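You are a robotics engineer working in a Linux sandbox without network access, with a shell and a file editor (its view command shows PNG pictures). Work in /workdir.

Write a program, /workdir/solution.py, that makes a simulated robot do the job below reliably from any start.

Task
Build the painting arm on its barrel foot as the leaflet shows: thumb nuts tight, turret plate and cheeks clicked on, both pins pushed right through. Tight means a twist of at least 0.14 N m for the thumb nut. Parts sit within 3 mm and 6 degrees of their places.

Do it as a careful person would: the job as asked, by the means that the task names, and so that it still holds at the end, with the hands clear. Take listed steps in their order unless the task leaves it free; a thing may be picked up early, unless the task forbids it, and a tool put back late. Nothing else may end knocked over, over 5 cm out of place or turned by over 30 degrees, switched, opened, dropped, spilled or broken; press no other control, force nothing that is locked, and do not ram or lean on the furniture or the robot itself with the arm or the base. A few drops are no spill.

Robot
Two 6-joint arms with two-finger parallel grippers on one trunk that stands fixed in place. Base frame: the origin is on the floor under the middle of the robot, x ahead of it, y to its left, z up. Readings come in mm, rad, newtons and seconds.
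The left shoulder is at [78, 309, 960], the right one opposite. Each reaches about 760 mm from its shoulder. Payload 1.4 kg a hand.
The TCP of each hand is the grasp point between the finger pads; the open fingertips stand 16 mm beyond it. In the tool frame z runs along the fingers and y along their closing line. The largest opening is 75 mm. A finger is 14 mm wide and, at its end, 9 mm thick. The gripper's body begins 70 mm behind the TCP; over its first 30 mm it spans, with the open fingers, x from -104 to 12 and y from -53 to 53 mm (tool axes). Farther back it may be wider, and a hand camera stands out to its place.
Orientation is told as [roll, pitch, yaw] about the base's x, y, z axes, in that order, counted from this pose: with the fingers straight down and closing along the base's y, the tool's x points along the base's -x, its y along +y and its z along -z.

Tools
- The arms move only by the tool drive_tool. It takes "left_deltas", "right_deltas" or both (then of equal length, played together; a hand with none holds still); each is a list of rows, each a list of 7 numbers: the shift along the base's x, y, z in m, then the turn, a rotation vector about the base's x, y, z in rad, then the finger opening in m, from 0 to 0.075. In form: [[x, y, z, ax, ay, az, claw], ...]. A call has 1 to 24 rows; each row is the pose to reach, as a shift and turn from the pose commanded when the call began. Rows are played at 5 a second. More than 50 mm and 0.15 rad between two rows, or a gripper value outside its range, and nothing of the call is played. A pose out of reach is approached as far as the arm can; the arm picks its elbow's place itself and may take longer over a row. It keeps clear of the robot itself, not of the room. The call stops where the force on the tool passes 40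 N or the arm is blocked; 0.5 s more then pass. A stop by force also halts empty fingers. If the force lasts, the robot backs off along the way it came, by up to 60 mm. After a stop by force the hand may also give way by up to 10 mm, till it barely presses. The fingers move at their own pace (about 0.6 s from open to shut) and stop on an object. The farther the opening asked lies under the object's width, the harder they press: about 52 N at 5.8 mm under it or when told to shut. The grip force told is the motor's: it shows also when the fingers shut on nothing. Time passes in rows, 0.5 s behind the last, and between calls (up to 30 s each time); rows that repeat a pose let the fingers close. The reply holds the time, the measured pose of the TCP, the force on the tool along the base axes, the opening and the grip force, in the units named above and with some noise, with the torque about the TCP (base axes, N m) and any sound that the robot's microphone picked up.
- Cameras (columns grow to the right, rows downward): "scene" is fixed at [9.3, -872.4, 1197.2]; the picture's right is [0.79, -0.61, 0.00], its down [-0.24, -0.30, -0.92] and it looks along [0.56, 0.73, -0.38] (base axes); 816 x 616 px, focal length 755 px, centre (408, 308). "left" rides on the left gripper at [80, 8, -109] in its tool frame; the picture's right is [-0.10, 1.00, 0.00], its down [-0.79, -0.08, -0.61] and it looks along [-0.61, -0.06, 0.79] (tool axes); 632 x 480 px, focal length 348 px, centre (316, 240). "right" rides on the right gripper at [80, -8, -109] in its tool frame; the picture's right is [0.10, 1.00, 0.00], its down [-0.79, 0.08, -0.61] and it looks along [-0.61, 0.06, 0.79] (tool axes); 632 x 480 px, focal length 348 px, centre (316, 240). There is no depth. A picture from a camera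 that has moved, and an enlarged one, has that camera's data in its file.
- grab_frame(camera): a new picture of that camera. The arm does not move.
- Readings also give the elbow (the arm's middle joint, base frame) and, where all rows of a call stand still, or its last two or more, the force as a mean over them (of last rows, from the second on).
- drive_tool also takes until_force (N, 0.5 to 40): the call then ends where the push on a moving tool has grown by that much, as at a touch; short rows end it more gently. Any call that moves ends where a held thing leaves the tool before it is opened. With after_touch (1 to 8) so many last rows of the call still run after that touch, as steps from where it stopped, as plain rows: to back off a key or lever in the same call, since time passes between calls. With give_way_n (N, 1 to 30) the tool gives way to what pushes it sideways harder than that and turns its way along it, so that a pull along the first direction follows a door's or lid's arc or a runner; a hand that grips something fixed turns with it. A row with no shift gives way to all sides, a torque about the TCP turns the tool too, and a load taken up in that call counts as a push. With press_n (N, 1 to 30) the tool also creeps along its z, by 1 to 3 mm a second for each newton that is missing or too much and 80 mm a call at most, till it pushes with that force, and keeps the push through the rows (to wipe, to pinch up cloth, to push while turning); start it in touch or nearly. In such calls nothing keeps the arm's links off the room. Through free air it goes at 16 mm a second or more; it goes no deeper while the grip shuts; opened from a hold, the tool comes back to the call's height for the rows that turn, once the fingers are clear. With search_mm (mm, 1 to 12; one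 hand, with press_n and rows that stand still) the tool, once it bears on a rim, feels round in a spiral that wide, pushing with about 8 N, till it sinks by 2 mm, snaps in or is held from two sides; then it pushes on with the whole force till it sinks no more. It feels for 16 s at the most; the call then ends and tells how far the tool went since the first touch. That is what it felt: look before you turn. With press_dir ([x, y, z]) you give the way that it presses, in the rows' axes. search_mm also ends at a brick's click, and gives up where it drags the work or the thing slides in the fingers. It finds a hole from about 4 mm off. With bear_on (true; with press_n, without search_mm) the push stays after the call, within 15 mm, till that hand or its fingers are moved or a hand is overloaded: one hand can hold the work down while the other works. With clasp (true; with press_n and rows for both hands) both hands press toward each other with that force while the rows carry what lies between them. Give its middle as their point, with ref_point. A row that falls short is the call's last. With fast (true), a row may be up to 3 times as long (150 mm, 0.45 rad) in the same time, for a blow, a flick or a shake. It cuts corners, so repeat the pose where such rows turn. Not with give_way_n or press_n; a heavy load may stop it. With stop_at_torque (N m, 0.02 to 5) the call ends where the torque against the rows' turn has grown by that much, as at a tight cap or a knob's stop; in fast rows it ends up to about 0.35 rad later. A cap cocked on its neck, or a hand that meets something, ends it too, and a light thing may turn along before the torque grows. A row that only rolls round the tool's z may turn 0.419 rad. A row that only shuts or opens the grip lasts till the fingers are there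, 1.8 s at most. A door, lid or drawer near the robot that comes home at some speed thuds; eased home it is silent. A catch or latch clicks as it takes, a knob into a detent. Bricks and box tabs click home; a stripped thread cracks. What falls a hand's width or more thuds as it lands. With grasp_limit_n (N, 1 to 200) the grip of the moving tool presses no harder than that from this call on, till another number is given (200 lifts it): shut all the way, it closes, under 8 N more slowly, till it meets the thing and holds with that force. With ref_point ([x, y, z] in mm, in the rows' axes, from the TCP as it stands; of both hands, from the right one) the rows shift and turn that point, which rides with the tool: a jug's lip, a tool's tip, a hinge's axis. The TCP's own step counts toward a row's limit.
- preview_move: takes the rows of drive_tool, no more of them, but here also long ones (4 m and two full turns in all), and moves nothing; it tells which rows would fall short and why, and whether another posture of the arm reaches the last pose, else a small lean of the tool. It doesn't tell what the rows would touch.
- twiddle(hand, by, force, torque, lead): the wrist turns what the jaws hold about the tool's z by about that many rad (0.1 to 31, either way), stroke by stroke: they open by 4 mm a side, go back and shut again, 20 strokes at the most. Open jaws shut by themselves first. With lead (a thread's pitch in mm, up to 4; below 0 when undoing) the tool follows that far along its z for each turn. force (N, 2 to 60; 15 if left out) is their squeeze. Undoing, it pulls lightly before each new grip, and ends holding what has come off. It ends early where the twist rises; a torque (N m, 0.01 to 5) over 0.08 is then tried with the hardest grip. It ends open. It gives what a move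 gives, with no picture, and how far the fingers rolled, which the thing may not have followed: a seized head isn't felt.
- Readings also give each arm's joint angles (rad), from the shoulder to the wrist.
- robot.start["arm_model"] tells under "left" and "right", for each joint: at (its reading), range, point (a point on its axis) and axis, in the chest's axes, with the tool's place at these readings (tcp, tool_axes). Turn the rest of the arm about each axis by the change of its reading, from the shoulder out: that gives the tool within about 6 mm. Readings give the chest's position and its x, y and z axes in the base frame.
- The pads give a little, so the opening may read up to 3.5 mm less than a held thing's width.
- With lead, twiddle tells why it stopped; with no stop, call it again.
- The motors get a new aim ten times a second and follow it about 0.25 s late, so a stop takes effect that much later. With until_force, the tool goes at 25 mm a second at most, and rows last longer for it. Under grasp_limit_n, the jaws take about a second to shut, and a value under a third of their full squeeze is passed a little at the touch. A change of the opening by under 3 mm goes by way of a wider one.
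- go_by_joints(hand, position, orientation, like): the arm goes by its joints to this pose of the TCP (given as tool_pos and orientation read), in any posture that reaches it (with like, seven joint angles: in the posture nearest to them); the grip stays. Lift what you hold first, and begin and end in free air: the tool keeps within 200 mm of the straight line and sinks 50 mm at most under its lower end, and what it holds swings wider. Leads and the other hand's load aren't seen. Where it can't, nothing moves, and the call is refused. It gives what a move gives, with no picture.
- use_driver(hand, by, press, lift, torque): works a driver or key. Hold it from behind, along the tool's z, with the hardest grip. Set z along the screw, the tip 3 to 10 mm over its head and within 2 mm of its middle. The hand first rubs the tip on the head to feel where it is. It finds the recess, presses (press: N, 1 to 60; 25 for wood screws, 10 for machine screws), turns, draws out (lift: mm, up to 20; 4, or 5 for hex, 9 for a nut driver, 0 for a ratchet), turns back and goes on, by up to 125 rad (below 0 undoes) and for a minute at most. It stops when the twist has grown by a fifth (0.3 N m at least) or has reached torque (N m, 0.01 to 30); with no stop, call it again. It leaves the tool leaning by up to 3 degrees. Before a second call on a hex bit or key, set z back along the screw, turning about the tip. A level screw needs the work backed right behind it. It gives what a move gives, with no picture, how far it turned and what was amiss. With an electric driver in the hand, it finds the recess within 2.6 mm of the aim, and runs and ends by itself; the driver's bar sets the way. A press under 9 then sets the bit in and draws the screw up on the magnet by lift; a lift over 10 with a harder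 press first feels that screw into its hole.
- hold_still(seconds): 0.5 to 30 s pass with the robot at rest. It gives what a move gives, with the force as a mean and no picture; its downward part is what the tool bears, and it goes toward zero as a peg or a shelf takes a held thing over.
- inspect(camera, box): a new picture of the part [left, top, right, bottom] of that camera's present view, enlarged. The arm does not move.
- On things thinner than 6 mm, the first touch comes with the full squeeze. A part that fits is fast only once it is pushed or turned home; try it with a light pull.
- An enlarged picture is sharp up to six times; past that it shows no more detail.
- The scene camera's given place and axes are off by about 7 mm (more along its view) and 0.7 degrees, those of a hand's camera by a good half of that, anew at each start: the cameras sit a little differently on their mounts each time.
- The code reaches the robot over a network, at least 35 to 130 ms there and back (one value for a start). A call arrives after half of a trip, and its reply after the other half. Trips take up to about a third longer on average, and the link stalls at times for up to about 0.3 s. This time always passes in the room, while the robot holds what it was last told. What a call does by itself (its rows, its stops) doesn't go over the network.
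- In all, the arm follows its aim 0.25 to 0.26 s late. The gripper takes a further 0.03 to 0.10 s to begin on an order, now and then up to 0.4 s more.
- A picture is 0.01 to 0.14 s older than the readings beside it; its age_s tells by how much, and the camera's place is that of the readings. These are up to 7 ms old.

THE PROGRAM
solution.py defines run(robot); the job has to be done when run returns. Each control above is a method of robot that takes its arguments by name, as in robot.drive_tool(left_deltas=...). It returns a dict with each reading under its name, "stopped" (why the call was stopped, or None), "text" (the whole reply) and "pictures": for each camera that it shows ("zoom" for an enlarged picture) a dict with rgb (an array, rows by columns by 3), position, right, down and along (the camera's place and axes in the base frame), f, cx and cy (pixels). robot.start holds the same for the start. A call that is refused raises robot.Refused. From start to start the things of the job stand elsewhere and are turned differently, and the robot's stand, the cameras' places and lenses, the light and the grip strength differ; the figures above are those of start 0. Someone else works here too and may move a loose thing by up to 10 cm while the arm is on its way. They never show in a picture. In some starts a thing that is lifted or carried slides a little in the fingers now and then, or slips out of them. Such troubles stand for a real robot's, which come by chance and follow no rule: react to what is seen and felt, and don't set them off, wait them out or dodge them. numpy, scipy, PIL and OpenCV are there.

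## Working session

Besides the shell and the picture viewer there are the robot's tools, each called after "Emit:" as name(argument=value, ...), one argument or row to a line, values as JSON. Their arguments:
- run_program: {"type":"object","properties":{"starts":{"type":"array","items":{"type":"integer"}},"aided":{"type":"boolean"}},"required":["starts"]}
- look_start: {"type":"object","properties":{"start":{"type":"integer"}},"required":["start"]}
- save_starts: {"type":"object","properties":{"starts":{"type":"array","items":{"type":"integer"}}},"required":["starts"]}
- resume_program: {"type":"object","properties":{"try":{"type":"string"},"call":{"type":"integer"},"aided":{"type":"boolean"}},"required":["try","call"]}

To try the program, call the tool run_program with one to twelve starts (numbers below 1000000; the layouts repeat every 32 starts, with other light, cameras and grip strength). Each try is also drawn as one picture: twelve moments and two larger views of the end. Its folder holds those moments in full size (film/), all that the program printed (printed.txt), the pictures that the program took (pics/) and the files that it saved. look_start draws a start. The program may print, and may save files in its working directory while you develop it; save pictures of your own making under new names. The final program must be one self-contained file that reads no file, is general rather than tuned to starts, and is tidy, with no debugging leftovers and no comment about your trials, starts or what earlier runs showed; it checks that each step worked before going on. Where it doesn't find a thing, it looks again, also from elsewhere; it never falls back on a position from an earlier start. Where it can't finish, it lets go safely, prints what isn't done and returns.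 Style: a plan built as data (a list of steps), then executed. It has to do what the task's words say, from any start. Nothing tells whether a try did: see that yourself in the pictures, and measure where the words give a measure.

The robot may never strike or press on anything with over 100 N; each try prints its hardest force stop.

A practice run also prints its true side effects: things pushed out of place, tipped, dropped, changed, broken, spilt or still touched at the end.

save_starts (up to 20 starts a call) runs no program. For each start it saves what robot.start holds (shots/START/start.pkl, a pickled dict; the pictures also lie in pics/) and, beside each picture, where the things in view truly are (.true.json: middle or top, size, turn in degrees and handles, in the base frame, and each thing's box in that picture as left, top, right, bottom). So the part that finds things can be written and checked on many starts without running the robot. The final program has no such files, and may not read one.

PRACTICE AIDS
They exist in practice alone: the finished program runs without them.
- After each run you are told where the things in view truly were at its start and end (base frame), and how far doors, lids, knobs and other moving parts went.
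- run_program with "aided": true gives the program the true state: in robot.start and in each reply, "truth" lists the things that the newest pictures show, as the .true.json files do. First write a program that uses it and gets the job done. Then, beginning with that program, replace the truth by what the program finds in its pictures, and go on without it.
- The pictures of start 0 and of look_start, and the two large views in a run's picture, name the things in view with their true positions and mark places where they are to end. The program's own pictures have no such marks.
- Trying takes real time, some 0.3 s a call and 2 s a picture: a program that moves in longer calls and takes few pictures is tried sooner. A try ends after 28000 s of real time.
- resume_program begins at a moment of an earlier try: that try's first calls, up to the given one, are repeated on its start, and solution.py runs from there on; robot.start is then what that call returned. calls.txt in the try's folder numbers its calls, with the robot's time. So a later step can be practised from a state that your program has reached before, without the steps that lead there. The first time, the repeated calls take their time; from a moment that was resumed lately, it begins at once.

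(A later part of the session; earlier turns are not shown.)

```bash
cd /workdir; echo '{"cap":1800}' > dev/mode.json; wc -l src/*; cat src/00_geom.py src/10_shapes.py src/20_kit.py src/25_arm.py
```

```text
   116 src/00_geom.py
   147 src/10_shapes.py
   225 src/20_kit.py
   209 src/25_arm.py
   218 src/30_vision.py
   130 src/35_locate.py
   128 src/40_room.py
   201 src/45_find.py
   316 src/50_grasp.py
    43 src/55_plan.py
   229 src/60_bench.py
   118 src/65_scout.py
   578 src/70_build.py
  2658 total
import contextlib
import copy
import functools
import itertools
from dataclasses import dataclass, field

import cv2
import numpy as np
from scipy import ndimage
from scipy.linalg import block_diag
from scipy.spatial import ConvexHull, cKDTree
from scipy.spatial.transform import Rotation

# ---------------------------------------------------------------- poses (mm, rad)

EX, EY, EZ = np.eye(3)
DEG = np.pi / 180
norm = np.linalg.norm


def vec(*values):
    return np.array(values, float)


def unit(v):
    return np.asarray(v, float) / np.maximum(norm(v, axis=-1, keepdims=True), 1e-9)


def rot(v):
    return cv2.Rodrigues(np.asarray(v, float))[0]


def rotvec(R):
    return Rotation.from_matrix(R).as_rotvec()


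def rx(a):
    c, s = np.cos(a), np.sin(a)
    return np.array([[1, 0, 0], [0, c, -s], [0, s, c]])


def ry(a):
    c, s = np.cos(a), np.sin(a)
    return np.array([[c, 0, s], [0, 1, 0], [-s, 0, c]])


def rz(a):
    c, s = np.cos(a), np.sin(a)
    return np.array([[c, -s, 0], [s, c, 0], [0, 0, 1]])


def pose(p=(0, 0, 0), R=None):
    T = np.eye(4)
    T[:3, 3] = p
    if R is not None:
        T[:3, :3] = R
    return T


def inv(T):
    return pose(-T[:3, :3].T @ T[:3, 3], T[:3, :3].T)


def put(T, points):
    return np.asarray(points, float) @ T[:3, :3].T + T[:3, 3]


def shifted(T, shift):
    T = T.copy()
    T[..., :3, 3] += shift
    return T


def backed(T, distance):
    """Tool poses drawn back along their fingers."""
    return shifted(T, -distance * T[..., :3, 2])


def nudged(T, step, pivot=None):
    """T turned by step[3:] about the pivot (its own origin if none), then shifted by step[:3]."""
    pivot = T[:3, 3] if pivot is None else pivot
    R = rot(step[3:])
    return pose(pivot + R @ (T[:3, 3] - pivot) + step[:3], R @ T[:3, :3])


def gap(A, B):
    """The shift and turn that lead from pose A to pose B."""
    return np.r_[B[:3, 3] - A[:3, 3], rotvec(B[:3, :3] @ A[:3, :3].T)]


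def halfway(A, B):
    return nudged(A, gap(A, B) / 2)


def angle(a, b):
    return np.arccos(np.clip(unit(a) @ unit(b), -1, 1))


def aligning(a, b):
    """The least turn that brings direction a onto direction b."""
    return rot(unit(np.cross(a, b)) * angle(a, b))


def spread(shift, turn, R=None):
    """Covariance of a pose from its deviations in mm and degrees, along the axes R."""
    C = np.diag(np.r_[np.broadcast_to(shift, 3), np.broadcast_to(turn, 3) * DEG] ** 2)
    A = np.kron(np.eye(2), np.eye(3) if R is None else R)
    return A @ C @ A.T


def levered(cov, lever):
    """The covariance of a pose, taken about a point that lies so far from the one it refers to."""
    A = np.block([[np.eye(3), np.cross(np.eye(3), lever).T], [np.zeros((3, 3)), np.eye(3)]])
    return A @ cov @ A.T


# ---------------------------------------------------------------- shapes

def rect(u0, u1, v0, v1):
    return [(u0, v0), (u1, v0), (u1, v1), (u0, v1)]


def circle(u, v, r, n=24, phase=0.0):
    a = phase + np.arange(n) * 2 * np.pi / n
    r = r * 2 / (1 + np.cos(np.pi / n)) if n > 16 else r
    return np.c_[u + r * np.cos(a), v + r * np.sin(a)]


def layer(outline, at, axis=2):
    """A flat outline set across the given axis."""
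    return np.insert(np.asarray(outline, float), axis, at, axis=1)


def prism(outline, lo, hi, axis=2):
    return np.r_[layer(outline, lo, axis), layer(outline, hi, axis)]


def box(x0, x1, y0, y1, z0, z1):
    return prism(rect(x0, x1, y0, y1), z0, z1)


def turned(u, v, profile, axis=2, n=24):
    """A round body from (radius, height) pairs."""
    return np.vstack([layer(circle(u, v, r, n, np.pi / n), at, axis) for r, at in profile])


def mark(outline, at, axis=2, side=1, weight=1.0):
    """A line on a flat face: the rim of a hole or a label."""
    return layer(outline, at, axis), side * np.eye(3)[axis], weight


class Solid:
    """A convex body."""

    def __init__(self, points):
        hull = ConvexHull(points)
        self.corners = points[hull.vertices]
        planes = hull.equations[np.unique(hull.equations.round(4) + 0.0, axis=0, return_index=True)[1]]
        self.normals, self.offsets = planes[:, :3], planes[:, 3]
        self.centre = (points.min(0) + points.max(0)) / 2
        self.radius = norm(points - self.centre, axis=1).max()
        self.edges = []
        for i, neighbours in enumerate(hull.neighbors):
            for k, j in enumerate(neighbours):
                n1, n2 = hull.equations[i, :3], hull.equations[j, :3]
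                if i < j and n1 @ n2 < 0.99995:
                    self.edges.append((*points[np.delete(hull.simplices[i], k)], n1, n2))

    def distance(self, points):
        """How far the points lie outside, at least (negative inside)."""
        return (points @ self.normals.T + self.offsets).max(-1)

    def hides(self, eye, points, swell):
        """Which of the lines of sight from the eye to the points pass through it."""
        rays = points - eye
        along = np.clip(rays @ (self.centre - eye) / (rays * rays).sum(1), 0, 1)
        hidden = norm(eye + along[:, None] * rays - self.centre, axis=1) < self.radius + max(swell, 0)
        if hidden.any():
            rate = rays[hidden] @ self.normals.T
            rate[np.abs(rate) < 1e-9] = 1e-9
            t = -(self.normals @ eye + self.offsets - swell) / rate
            enter = np.where(rate < 0, t, 0).max(1).clip(0)
            hidden[hidden] = enter < np.minimum(np.where(rate > 0, t, 1).min(1), 1)
        return hidden


class Shape:
    """Convex bodies and the lines on them, sampled as points along the edges that a camera may see."""

    def __init__(self, bodies, marks=(), step=1.0):
        self.solids = [Solid(np.asarray(b, float)) for b in bodies]
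        self.corners = np.vstack([s.corners for s in self.solids])
        self.centre = (self.corners.min(0) + self.corners.max(0)) / 2
        self.radius = norm(self.corners - self.centre, axis=1).max()
        lines = [(*e, k, 1.0) for k, s in enumerate(self.solids) for e in s.edges]
        lines += [(a, b, n, n, -1, w) for loop, n, w in marks for a, b in zip(loop, np.roll(loop, 1, 0))]
        a, b, n1, n2, owner, weight = (np.array(column) for column in zip(*lines))
        count = np.maximum(np.round(norm(b - a, axis=1) / step), 1).astype(int)
        line = np.repeat(np.arange(len(a)), count)
        share = np.concatenate([(np.arange(n) + 0.5) / n for n in count])
        points = a[line] + share[:, None] * (b - a)[line]
        keep = ~self.seams(points, n1[line], n2[line], owner[line])
        line = line[keep]
        self.points, self.tangents, self.weights = points[keep], unit(b - a)[line], weight[line]
        self.n1, self.n2 = n1[line], n2[line]
        self.smooth = ((n1 * n2).sum(1) > 0.9)[line] & (owner[line] >= 0)
        self.hull = self.corners[ConvexHull(self.corners).vertices]

    def seams(self, points, n1, n2, owner):
        """Which edge points are buried in, or flush with, another of the bodies."""
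        def inside(direction):
            found = np.zeros(len(points), bool)
            for k, solid in enumerate(self.solids):
                found |= (solid.distance(points + 0.2 * direction) < 0) & (owner != k)
            return found

        cos = (n1 * n2).sum(1, keepdims=True)
        t1, t2 = unit(cos * n1 - n2), unit(cos * n2 - n1)
        buried = inside(t1 + 0.4 * n1) & inside(t2 + 0.4 * n2)
        flush = [inside(-t - 0.4 * n) & ~inside(-t + 0.4 * n) for t, n in ((t1, n1), (t2, n2))]
        return (buried | flush[0] | flush[1]) & (owner >= 0)

    def distance(self, points):
        return np.min([solid.distance(points) for solid in self.solids], 0)

    @functools.cache
    def cover(self, step):
        """Points all over its surface, about a step apart."""
        clouds = [self.points]
        for solid in self.solids:
            lows, highs = solid.corners.min(0), solid.corners.max(0)
            ticks = [np.linspace(a, b, int((b - a) / step) + 2) for a, b in zip(lows, highs)]
            lattice = np.stack(np.meshgrid(*ticks), -1).reshape(-1, 3)
            heights = lattice @ solid.normals.T + solid.offsets
            clouds.append(lattice - heights.max(1, keepdims=True) * solid.normals[heights.argmax(1)])
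        points = np.vstack(clouds)
        points = points[np.abs(self.distance(points)) < 0.3]
        return np.r_[self.hull, points[np.unique(np.round(points / step), axis=0, return_index=True)[1]]]


def placed(bodies, swell=-0.06):
    """The convex pieces of (shape, pose) bodies, as obstacles to sight: (solid, pose into its frame, swell)."""
    return [(solid, back, swell) for shape, T in bodies for back in [inv(T)] for solid in shape.solids]


def before(obstacles, eye, centre, radius):
    """Those obstacles that may hide some of a ball from the eye."""
    if not obstacles:
        return []
    backs, middles, radii = (np.array(column) for column in zip(*[(b, s.centre, s.radius) for s, b, _ in obstacles]))
    middles = np.einsum("kji,kj->ki", backs[:, :3, :3], middles - backs[:, :3, 3])
    along = np.clip((middles - eye) @ (centre - eye) / norm(centre - eye) ** 2, 0, 1)
    near = norm(eye + along[:, None] * (centre - eye) - middles, axis=1) < radii + along * radius + 2
    return [o for o in itertools.compress(obstacles, near) if o[0].hides(put(o[1], eye), put(o[1], [centre]), radius)[0]]


def hidden_by(obstacles, eye, points):
    hidden = np.zeros(len(points), bool)
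    for solid, back, swell in obstacles:
        hidden |= solid.hides(put(back, eye), put(back, points), swell)
    return hidden


# ---------------------------------------------------------------- the kit
# Places are in the mat's frame: its origin is on the mat under the barrel's middle, its axes lie as the
# robot's do. Each part's own frame is turned as it is in the finished arm.

RANDOM = np.random.default_rng(0)
MAT_HEIGHT, TABLE, TABLE_EDGE = 752.0, -12.0, -214.0
MAKESHIFT = 1.0


def mirrored(body, *axes):
    bodies = [np.asarray(body, float)]
    for axis in axes:
        bodies += [b * np.where(np.arange(b.shape[1]) == axis, -1, 1) for b in bodies]
    return bodies


def through(outline, lo, hi, axis=2):
    return [mark(outline, lo, axis, -1), mark(outline, hi, axis, 1)]


def turns(count, axis=EZ):
    return [pose(R=rot(axis * 2 * np.pi * k / count)) for k in range(count)]


def either_way_up(variants, height):
    return variants + [pose((0, 0, height), rx(np.pi)) @ V for V in variants]


def across(axis, width, *points, cost=0.0):
    """Grips as (point between the pads, closing axis, width, cost), the better ones first."""
    return [(vec(*p), axis, width, cost + 0.1 * k) for k, p in enumerate(points)]


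def by_the_tips(axis, width, *points):
    """Shallow grips, for a part that lies flat on the mat."""
    return [(vec(*p), axis, width, 0.9) for p in points]


def at_a_pinch(axis, width, *points):
    """Grips that only serve to get a part out of an awkward place."""
    return across(axis, width, *points, cost=MAKESHIFT)


class Kind:
    """A sort of part: its shape, colour, grips, and the turns that leave it looking the same."""

    def __init__(self, colour, bodies, marks, grips, variants=None, step=1.0, tinted=slice(None)):
        self.colour, self.grips, self.variants = colour, grips, variants or turns(1)
        self.shape = Shape(bodies, marks, step)
        inside = RANDOM.uniform(self.shape.corners.min(0), self.shape.corners.max(0), (900, 3))
        inside = inside[self.shape.distance(inside) < -0.5][:150]
        in_colour = np.min([solid.distance(inside) for solid in self.shape.solids[tinted]], 0) < 0
        self.tinted, self.untinted = inside[in_colour], inside[~in_colour]
        self.tinted_corners = np.vstack([solid.corners for solid in self.shape.solids[tinted]])
        self.flips = []
        for axis in (0 * EX, EX, EY, EZ):
            flip = nudged(pose(), np.r_[0, 0, 0, np.pi * axis], self.shape.centre)
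            if not any(np.allclose((known @ V)[:3, :3], flip[:3, :3]) for known in self.flips for V in self.variants):
                self.flips.append(flip)
        volumes = [ConvexHull(s.corners).volume for s in self.shape.solids]
        self.middle, self.bulk = np.average([s.corners.mean(0) for s in self.shape.solids], 0, volumes), sum(volumes)

    def symmetry(self, T):
        """In how many turns about the vertical it looks the same when it lies so."""
        return sum(angle(T[2, :3], T[2, :3] @ V[:3, :3]) < 0.01 for V in self.variants)

    def rests(self):
        """The ways it can lie on a level at z = 0, each with the lean that would tip it."""
        hull, rests, downs = ConvexHull(self.shape.corners), [], []
        for plane in np.unique(hull.equations.round(3) + 0.0, axis=0):
            T = pose(R=aligning(plane[:3], -EZ) if plane[2] < 0.999 else rx(np.pi))
            corners = put(T, self.shape.corners) - put(T, self.middle)
            height = -corners[:, 2].min()
            foot = corners[corners[:, 2] < 0.3 - height, :2]
            lean = np.arctan2(-ConvexHull(foot, qhull_options="QJ").equations[:, 2].max(), height)
            if lean > 4 * DEG and not any(angle(V[:3, :3] @ plane[:3], d) < 0.14 for d in downs for V in self.variants):
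                downs.append(plane[:3])
                rests.append((shifted(T, height * EZ - put(T, self.middle)), lean))
        return rests


def pin(colour, length):
    head = prism(circle(0, 0, 7.55, 8, np.pi / 8), -12, 0, 0)
    shaft = turned(0, 0, [(3, 0), (3, length - 2.4), (1.4, length)], 0)
    grips = across(EY, 14, (-7, 0, 0), (-9, 0, 0))
    return Kind(colour, [head, shaft], [], grips, turns(8, EX), 0.8, slice(1))


def forearm():
    def bar(*outline):
        return prism(outline, -3.85, 3.85, 0)

    bodies = [box(-9.85, 9.85, 16.1, 57.7, -16.7, 11.9), bar(*rect(-12.35, 12.35, -11.8, 10.1)),
              bar((12.35, 10.1), (16.1, 10.1), (16.1, -16.7), (13.4, -16.7), (12.35, -15.7)),
              bar((-12.35, 10.1), (-16.9, 10.1), (-51.9, 8.3), (-51.9, -13.1), (-16.9, -16.7), (-13.4, -16.7),
                  (-12.35, -15.7)),
              bar((-51.9, 2.1), (-93.8, 2.1), (-93.8, -8.7), (-51.9, -13.1)),
              bar((-89.85, 2.1), (-77.95, 2.1), (-77.95, 20.5), (-79, 21.6), (-88.8, 21.6), (-89.85, 20.5))]
    marks = through(circle(0, 0, 3.25), -3.85, 3.85, 0) + through(rect(22, 52.2, -8.9, 5.3), -9.85, 9.85, 0)
    grips = (across(EX, 20, (0, 26, 3), (0, 37, 0), (0, 48, 0)) + across(EX, 8, (0, -26, 2), (0, -40, 0))
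             + across(EZ, 28.6, (0, 26, -2.4), (0, 37, -2.4), (0, 48, -2.4), (3, 30, -2.4), (-3, 30, -2.4))
             + across(EZ, 22, (0, 0, -0.85)) + at_a_pinch(EZ, 26, (0, -28, -2.9), (2, -28, -2.9), (-2, -28, -2.9))
< truncated lines 382-442 >
...across(EY, 44, (0, 0, 3), (0, 0, 4.5)) + by_the_tips(EY, 44, (0, 0, 7), (3, 0, 7.5)),
            either_way_up(turns(24), 5.9))
TURRET = Kind(
    "wood",
    [prism(np.vstack(mirrored([(28.5, -9.7), (24.2, -20.15), (16.1, -28.2), (5.7, -32.5), (28.5, 22.6),
                               (24.2, 33.05), (16.1, 41.15), (5.7, 45.5)], 0)), 0, 9.9)],
    [*through(rect(-4.05, 4.05, -4.05, 4.05), 0, 9.9), mark(rect(-8.4, 8.4, 12.1, 36.9), 9.9, weight=0.5),
     *[mark(slot, 9.9, weight=0.5) for slot in mirrored(rect(11.8, 18.4, 12.1, 36.9), 0)]],
    across(EX, 57, (0, 19, 6), (0, 21, 6), (0, 19, 9), (0, 6, 6)) + by_the_tips(EX, 57, (0, 6, 1))
    + [(vec(0, 6.5, z), rz(side * a * DEG)[:, 0], 57 + 21 * np.sin(a * DEG), a / 45)
       for a in (22.5, 45) for side in (1, -1) for z in (5, 8)])
CHEEK = Kind(
    "dark", [prism(np.vstack(mirrored([(17.95, 9.9), (17.95, 31.9), (8.9, 53.9)], 0)), -2.9, 2.9, 0),
             box(-2.9, 2.9, -12, 12, 0, 9.9)],
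    through(circle(0, 41.8, 3.35), -2.9, 2.9, 0),
    across(EY, 36, (0, 0, 23), (0, 0, 27)) + across(EX, 6, (0, 0, 44), (0, 0, 48))
    + by_the_tips(EY, 36, (3, 0, 23), (5, 0, 25)),
    turns(2))
LINK = Kind(
    "dark", [box(-11.8, 11.8, -11.8, 11.8, 6, 88), box(-8, 8, -11.8, 11.8, 0, 6),
             *mirrored(prism([(4.25, 88), (11.8, 88), (11.8, 114), (5.1, 114), (4.25, 113)], -11.8, 11.8, 1), 0)],
    [m for o in (circle(0, 38.2, 3.25), circle(0, 100.2, 3.25), rect(-7.2, 7.2, 56.8, 83.3))
     for m in through(o, -11.8, 11.8, 0)],
    across(EY, 24, (0, 0, 98), (0, 0, 106), (0, 0, 78)) + across(EX, 24, (0, 0, 98), (0, 0, 106), (0, 0, 78)),
    turns(2))
SHOULDER_PIN, ELBOW_PIN, FOREARM = pin("brass", 44), pin("white", 32), forearm()
BLOCK = Kind(
    "wood", [box(-15.95, 15.95, -26.95, 28.95, 0, 21.8)],
    [mark(rect(-12.1, 12.1, 11.6, 24.5), 21.8), *through(rect(-4.2, 4.2, -6.2, 6.2), 0, 21.8),
     *through(circle(0, -18, 4.2), 0, 21.8)],
    across(EX, 32, (0, 0, 12), (0, 0, 16), (0, -12, 13), (0, 12, 13), (0, 0, 7))
    + across(EY, 56, (0, 1, 15), (0, 1, 11), (5, 1, 13), (-5, 1, 13), (10, 1, 13), (-10, 1, 13))
    + across(EZ, 22, (0, -9, 11), (8, -9, 11), (-8, -9, 11)))
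WRIST_SERVO = Kind(
    "blue", [box(-11.35, 11.35, -6, 6, 0, 22.4), box(-15.8, 15.8, -6, 6, 16, 18.2),
             turned(5.55, 0, [(5.8, 22.4), (5.8, 26.5)]), turned(5.55, 0, [(2.4, 26.5), (2.4, 29.9)])],
    [], across(EY, 12, (1, 0, 20), (1, 0, 22), (0, 0, 14)) + across(EX, 22.7, (0, 0, 9), (0, 0, 6))
    + across(EX, 31.6, (0, 0, 17), (0, 2, 17), (0, -2, 17), cost=0.5) + at_a_pinch(EY, 12, (0, 0, 6), (6, 0, 11), (-6, 0, 11))
    + at_a_pinch(EZ, 29.9, (5, 0, 15)) + at_a_pinch(EZ, 22.4, (-10, 0, 11.2), (-10, 2, 11.2), (-10, -2, 11.2)),
    step=0.7, tinted=slice(3))
BRUSH = Kind("pink", [turned(0, 0, [(6.45, 0), (6.45, 21.9)]), turned(0, 0, [(3.5, 0), (3.5, -60), (1, -68)])], [],
             across(EY, 13, (0, 0, 12), (0, 0, 15)), turns(24), tinted=slice(1))

BARREL = Kind(
    "dark",
    [turned(0, 0, zip((54, 57.4, 59.5, 59, 55.7), np.linspace(6, 46, 5)), n=64),
     *mirrored(turned(42, 0, [(2.95, 46), (2.95, 74.5), (2, 76.2)]), 0), box(-62, 62, -62, 62, 0, 5.9)],
    [mark(rect(-11.55, 11.55, -11.5, 31.5), 46), mark(rect(-14.5, 14.5, -43.4, -23.8), 46)], [], step=1.5)
MAT = Shape(
    [box(-179.8, 119.8, -359.8, 319.8, TABLE, 0), *mirrored(box(46.6, 70.2, 62.3, 70.2, 0, 7.8), 0, 1),
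     *mirrored(box(62.3, 70.2, 46.6, 62.3, 0, 7.8), 0, 1), box(61.6, 98.4, -338.4, -301.6, 0, 19.6),
     box(-91.4, -68.6, -321.4, -298.6, 0, 69.8), box(67.1, 92.9, -159.7, -126.1, 0, 5.6),
     box(67.1, 92.9, -254, -246, 0, 12.3), *[box(x - 9.5, x + 9.5, 261.4, 298.6, 0, 10.5) for x in (-5, 70)]],
    step=2.5)
STANDS = Shape(
    [box(-140, -132, y - 4, y + 4, 0, 8) for y in (-130, -190)]
    + [box(-98, -90, -137, -123, 0, 15), box(-110, -102, -197, -183, 0, 15), box(-65, -5, 115, 135, 0, 8),
       box(-42, -18, 193, 217, 0, 8), box(52, 88, 160, 214, 0, 8)], step=2.5)
CLOTH = Shape([np.r_[layer(rect(160, 420, 280, 580), TABLE), layer(rect(200, 380, 350, 540), 130)]], step=12)
LEAFLET = Shape([prism([(0, TABLE), (105, 250), (260, 250), (260, TABLE)], -520, 280, 1)], step=50)


# ---------------------------------------------------------------- the arms

SIDES = {"right": 1, "left": -1}
DOWN = np.diag([-1.0, 1, -1])
LOW = vec(-2.583, -1.536, 0.035, -1.536, 0.035, -2.059)
HIGH = vec(3.019, 2.059, 3.054, 1.536, 3.107, 2.059)
UPRIGHT, PARKED = vec(0, 0.7, 1.1, 1.3, np.pi / 2, 0), vec(-0.45, -0.15, 1.3, 1.2, np.pi / 2, 0)
WRIST_TO_TCP = vec(44, 0, 166.3)
WIDEST = 75.0
FINGER_SECTIONS = [(16, -5.1, 0, 2.95), (1, -18.3, 0, 5.3), (-14, -32.3, 1, 8.4), (-29, -44.8, 1.75, 15.2),
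                   (-42, -62.8, 3.1, 20.1), (-49, -96, 3, 24), (-62, -96, 3, 25)]


def finger(side):
    """One finger with its pad at y = 0."""
    layers = [layer(rect(back, 6.1, side * inner, side * outer), z) for z, back, inner, outer in FINGER_SECTIONS]
    return [np.r_[a, b] for a, b in zip(layers, layers[1:])]


FINGERS = {side: Shape(finger(side)) for side in (1, -1)}
FINGER_STEPS = [(16.3, -7, 8.5), (5.2, -32, 9.7), (-10, -32, 17.5), (-12.7, -53, 17.5), (-33, -81, 23.5), (-47, -96, 26)]
FINGER_BULK = [box(back, 7, 0, outer, z - 24, z) for z, back, outer in FINGER_STEPS]
FINGER_TIP, FINGER_ROOT = Shape(FINGER_BULK[:2], step=2), Shape(FINGER_BULK[2:], step=4)
PALM = Shape([box(-102, 11, -51, 51, -94, -68), turned(-44, 0, [(29, -92), (29, -192)], n=10),
              box(-94, -70, -18, 18, -112, -92)], step=8)
LENS = Shape([prism(circle(85.7, -120.4, 15.3, 4, 82 * DEG), -20, 20, 1), box(0, 80, -14, 14, -127, -115)], step=8)
LIMBS = [Shape([box(-42, 42, -45, 45, -45, 305)], step=15),
         Shape([np.r_[box(-45, 45, -42, 42, -40, 85), box(200, 282, -42, 42, 22, 96)]], step=15),
         Shape([box(-32, 68, -32, 32, -30, 108)], step=10)]
TRUNK = Shape([box(-62, 152, -425, 425, -167, -104), turned(0, 0, [(112, -104), (112, 500)], n=12),
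               *mirrored(turned(60, 300, [(62, -104), (62, 50)], n=10), 1)], step=25)


def off_the_trunk(tools):
    """For tool poses from the chest, whether the robot would let the gripper come that near to its platform."""
    points = np.r_[box(-96, 7, -46, 46, -70, -47), box(-32, 7, -30, 30, -10, 5), box(-60, 7, -38, 38, -33, -13)]
    heights = (points @ tools[:, :3, :3].swapaxes(1, 2) + tools[:, None, :3, 3]) @ TRUNK.solids[0].normals.T
    return norm((heights + TRUNK.solids[0].offsets).clip(0), axis=2).min(1) > 28


def fingers_at(T, opening):
    return [(FINGERS[side], T @ pose((0, side * opening / 2, 0))) for side in (1, -1)]


def limb_poses(side, q):
    """Upper arm, forearm, wrist and tool for these joint angles, from the chest."""
    A = rz(side * q[0])
    upper = pose(vec(60, -300 * side, 0) + 20 * A[:, 0], A @ ry(q[1]))
    fore = pose(put(upper, (0, 0, 264)), A @ ry(q[1] + q[2] - np.pi / 2))
    W = A @ ry(q[1] + q[2] + q[3] - np.pi)
    wrist = pose(put(fore, (245, 0, 60)) - 74 * W[:, 2], W)
    R = W @ rx(-side * (q[4] - np.pi / 2)) @ rz(-side * q[5]) @ DOWN
    return upper, fore, wrist, pose(wrist[:3, 3] + R @ WRIST_TO_TCP, R)


def joint_axes(side, q):
    """A point on each joint's axis, its direction, and the torque (N m) that the arm's weight puts on it."""
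    upper, fore, wrist, tool = limb_poses(side, q)
    points = np.array([(60, -300 * side, 0), upper[:3, 3], fore[:3, 3], put(wrist, (0, 0, 74)), *[wrist[:3, 3]] * 2])
    axes = np.array([side * EZ, *[upper[:3, 1]] * 3, -side * wrist[:3, 0], side * tool[:3, 2]])
    centres = np.r_[(points[1:4] + points[2:5]) / 2, [points[4] + 70 * tool[:3, 2]]]
    borne = vec(1.5, 1.0, 0.5, 0.9) * (vec(1, 2, 3, 5) >= np.arange(6)[:, None])
    levers = (borne[..., None] * (centres - points[:, None])).sum(1)
    return points, axes, 9.81e-3 * (np.cross(levers, -EZ) * axes).sum(1)


def joints_for(side, T):
    """The joint angles for tool poses (..., 4, 4) from the chest; nan where there are none."""
    R = T[..., :3, :3]
    w = T[..., :3, 3] - R @ WRIST_TO_TCP - (60, -300 * side, 0)
    bearing = np.arctan2(w[..., 1], w[..., 0])
    c, s, U = np.cos(bearing)[..., None], np.sin(bearing)[..., None], R * (-1, 1, -1)
    ahead, left, up = c * U[..., 0, :] + s * U[..., 1, :], c * U[..., 1, :] - s * U[..., 0, :], U[..., 2, :]
    pitch = np.arctan2(ahead[..., 2], up[..., 2])
    front = np.cos(pitch)[..., None] * ahead - np.sin(pitch)[..., None] * up
    r, z = np.hypot(w[..., 0], w[..., 1]) - 20 + 74 * np.sin(pitch), w[..., 2] + 74 * np.cos(pitch)
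    forearm_length = np.hypot(245, 60)
    cos = (r * r + z * z - 264 ** 2 - forearm_length ** 2) / (2 * 264 * forearm_length)
    bend = np.where(np.abs(cos) < 0.99, np.arccos(cos.clip(-1, 1)), np.nan)
    shoulder = np.arctan2(r, z) - np.arctan2(forearm_length * np.sin(bend), 264 + forearm_length * cos)
    elbow = bend + np.arctan2(60, 245)
    return np.stack([side * bearing, shoulder, elbow, np.pi + pitch - shoulder - elbow,
                     np.pi / 2 + side * np.arcsin(left[..., 2].clip(-1, 1)),
                     side * np.arctan2(front[..., 1], front[..., 0])], -1)


def leeway(q):
    """How far the nearest joint is from its end."""
    return np.nan_to_num(np.minimum(q - LOW, HIGH - q).min(-1), nan=-1.0)


class Arm:
    """One arm: where its tool truly is for given joint readings, learned from its camera's pictures.

    The errors are a Kalman filter's state: joint offsets, sag under the arm's weight, the shoulder's place,
    the camera's mount, a local rest that changes slowly with the posture, and the encoders' rounding.
    """
    OFFSET, SAG, BASE, MOUNT, LOCAL, ROUNDING = (slice(k, k + 6) for k in range(0, 36, 6))
    LOCAL_SPREAD, ROUNDING_SPREAD = spread(0.7, 0.12), np.eye(6) * 0.0007 ** 2

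    def __init__(self, hand, chest, mount):
        self.hand, self.side, self.chest, self.mount = hand, SIDES[hand], chest, mount
        self.errors = np.zeros(36)
        self.errors[self.SAG] = (0, 0.0008, 0.002, 0.009, 0.025, 0)
        self.cov = block_diag(np.diag((vec(0.6, 0.8, 1.0, 2, 2, 2) * DEG) ** 2),
                              np.diag(vec(0, 0.0006, 0.003, 0.005, 0.01, 0) ** 2), spread((9, 12, 4), 0.5),
                              spread(1.5, 0.4), self.LOCAL_SPREAD, self.ROUNDING_SPREAD)
        self.q = self.aim = None
        self.aim_checks = 0
        self.opening = self.width = WIDEST
        self.load = None

    def take(self, reply):
        """Takes in the readings of a reply."""
        q = np.delete(reply[self.hand + "_joint angles"], 2)
        self.read = pose(reply[self.hand + "_tool_pos"],
                         Rotation.from_euler("xyz", reply[self.hand + "_orientation"]).as_matrix() @ DOWN)
        self.width = reply[self.hand + "_width"]
        self.force = vec(*reply.get(self.hand + "_mean force", reply[self.hand + "_force"]))
        self.torque = vec(*reply[self.hand + "_wrist_torque"])
        if self.q is not None and (q != self.q).any():
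            kept = np.ones(36)
            kept[self.LOCAL], kept[self.ROUNDING] = np.exp(-norm(q - self.q) / 0.5), 0
            self.errors *= kept
            self.cov *= np.outer(kept, kept)
            self.cov[self.LOCAL, self.LOCAL] += (1 - kept[self.LOCAL][0] ** 2) * self.LOCAL_SPREAD
            self.cov[self.ROUNDING, self.ROUNDING] += self.ROUNDING_SPREAD
        self.q = q

    def imagined(self, q, width, load):
        """The same arm at other joint readings, with another load."""
        arm = copy.copy(self)
        arm.q, arm.width, arm.load = q, width, load
        return arm

    def shoulder(self):
        return put(self.chest, (60, -300 * self.side, 0))

    def forget_aim(self):
        """Takes the commanded pose (from the chest) to be the one that is read."""
        self.aim, self.aim_checks = limb_poses(self.side, self.q)[3], 1

    def check_aim(self):
        """In free air the readings scatter about the commanded pose."""
        self.aim_checks = min(self.aim_checks + 1, 3)
        self.aim = nudged(self.aim, gap(self.aim, limb_poses(self.side, self.q)[3]) / self.aim_checks)

    def aimed(self):
        """The true pose that the tool is commanded to."""
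        return self.tool(joints_for(self.side, self.aim))

    def true_angles(self, q):
        e = self.errors
        return q + e[self.OFFSET] + e[self.ROUNDING] * (q is self.q) + e[self.SAG] * joint_axes(self.side, q)[2]

    def base(self):
        return nudged(self.chest, self.errors[self.BASE], self.shoulder())

    def tool(self, q=None):
        """The tool's true pose on the mat for these readings (the present ones if none)."""
        T = self.base() @ limb_poses(self.side, self.true_angles(self.q if q is None else q))[3]
        return nudged(T @ nudged(pose(), self.errors[self.MOUNT]), self.errors[self.LOCAL])

    def slopes(self, pivot):
        """How the tool's pose, about the pivot, changes with the errors."""
        def rigid(R, about):
            return np.block([[R, np.cross(R.T, pivot - about).T], [np.zeros((3, 3)), R]])

        points, axes, torques = joint_axes(self.side, self.true_angles(self.q))
        base, T = self.base(), self.tool()
        points, axes = put(base, points), axes @ base[:3, :3].T
        J = np.r_[np.cross(axes, pivot - points).T, axes.T]
        return np.c_[J, J * torques, rigid(np.eye(3), points[0]), rigid(T[:3, :3], T[:3, 3]),
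                     rigid(np.eye(3), T[:3, 3]), J]

    def camera(self):
        """The camera's pose and its covariance."""
        T = self.tool() @ self.mount
        H = self.slopes(T[:3, 3])
        return T, H @ self.cov @ H.T

    def learn(self, seen, cov):
        """Takes in a measured pose of the camera."""
        before, H = self.errors.copy(), self.slopes(seen[:3, 3])
        gain = self.cov @ H.T @ np.linalg.inv(H @ self.cov @ H.T + cov)
        for _ in range(3):
            self.errors = before + gain @ (gap(self.tool() @ self.mount, seen) + H @ (self.errors - before))
        self.cov = self.cov - gain @ H @ self.cov
        self.cov = (self.cov + self.cov.T) / 2

    def rough_joints(self, T):
        """Joint readings for many true tool poses, good enough to plan with."""
        return joints_for(self.side, inv(self.base()) @ T) - (self.true_angles(UPRIGHT) - UPRIGHT)

    def joints(self, T):
        """The joint readings at which the tool truly has this pose; nan if there are none."""
        q = self.rough_joints(T)
        for _ in range(2):
            if leeway(q) > -0.5:
                q = q + self.rough_joints(T) - self.rough_joints(self.tool(q))
        return q

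    def bodies(self, q=None):
        """The arm as (shape, pose) bodies: two fingers, palm, lens, then the limbs from the wrist back."""
        q = self.q if q is None else q
        T, base = self.tool(q), self.base()
        limbs = [(shape, base @ P) for shape, P in zip(LIMBS, limb_poses(self.side, self.true_angles(q)))]
        return [*fingers_at(T, self.width), (PALM, T), (LENS, T), *limbs[::-1]]
```

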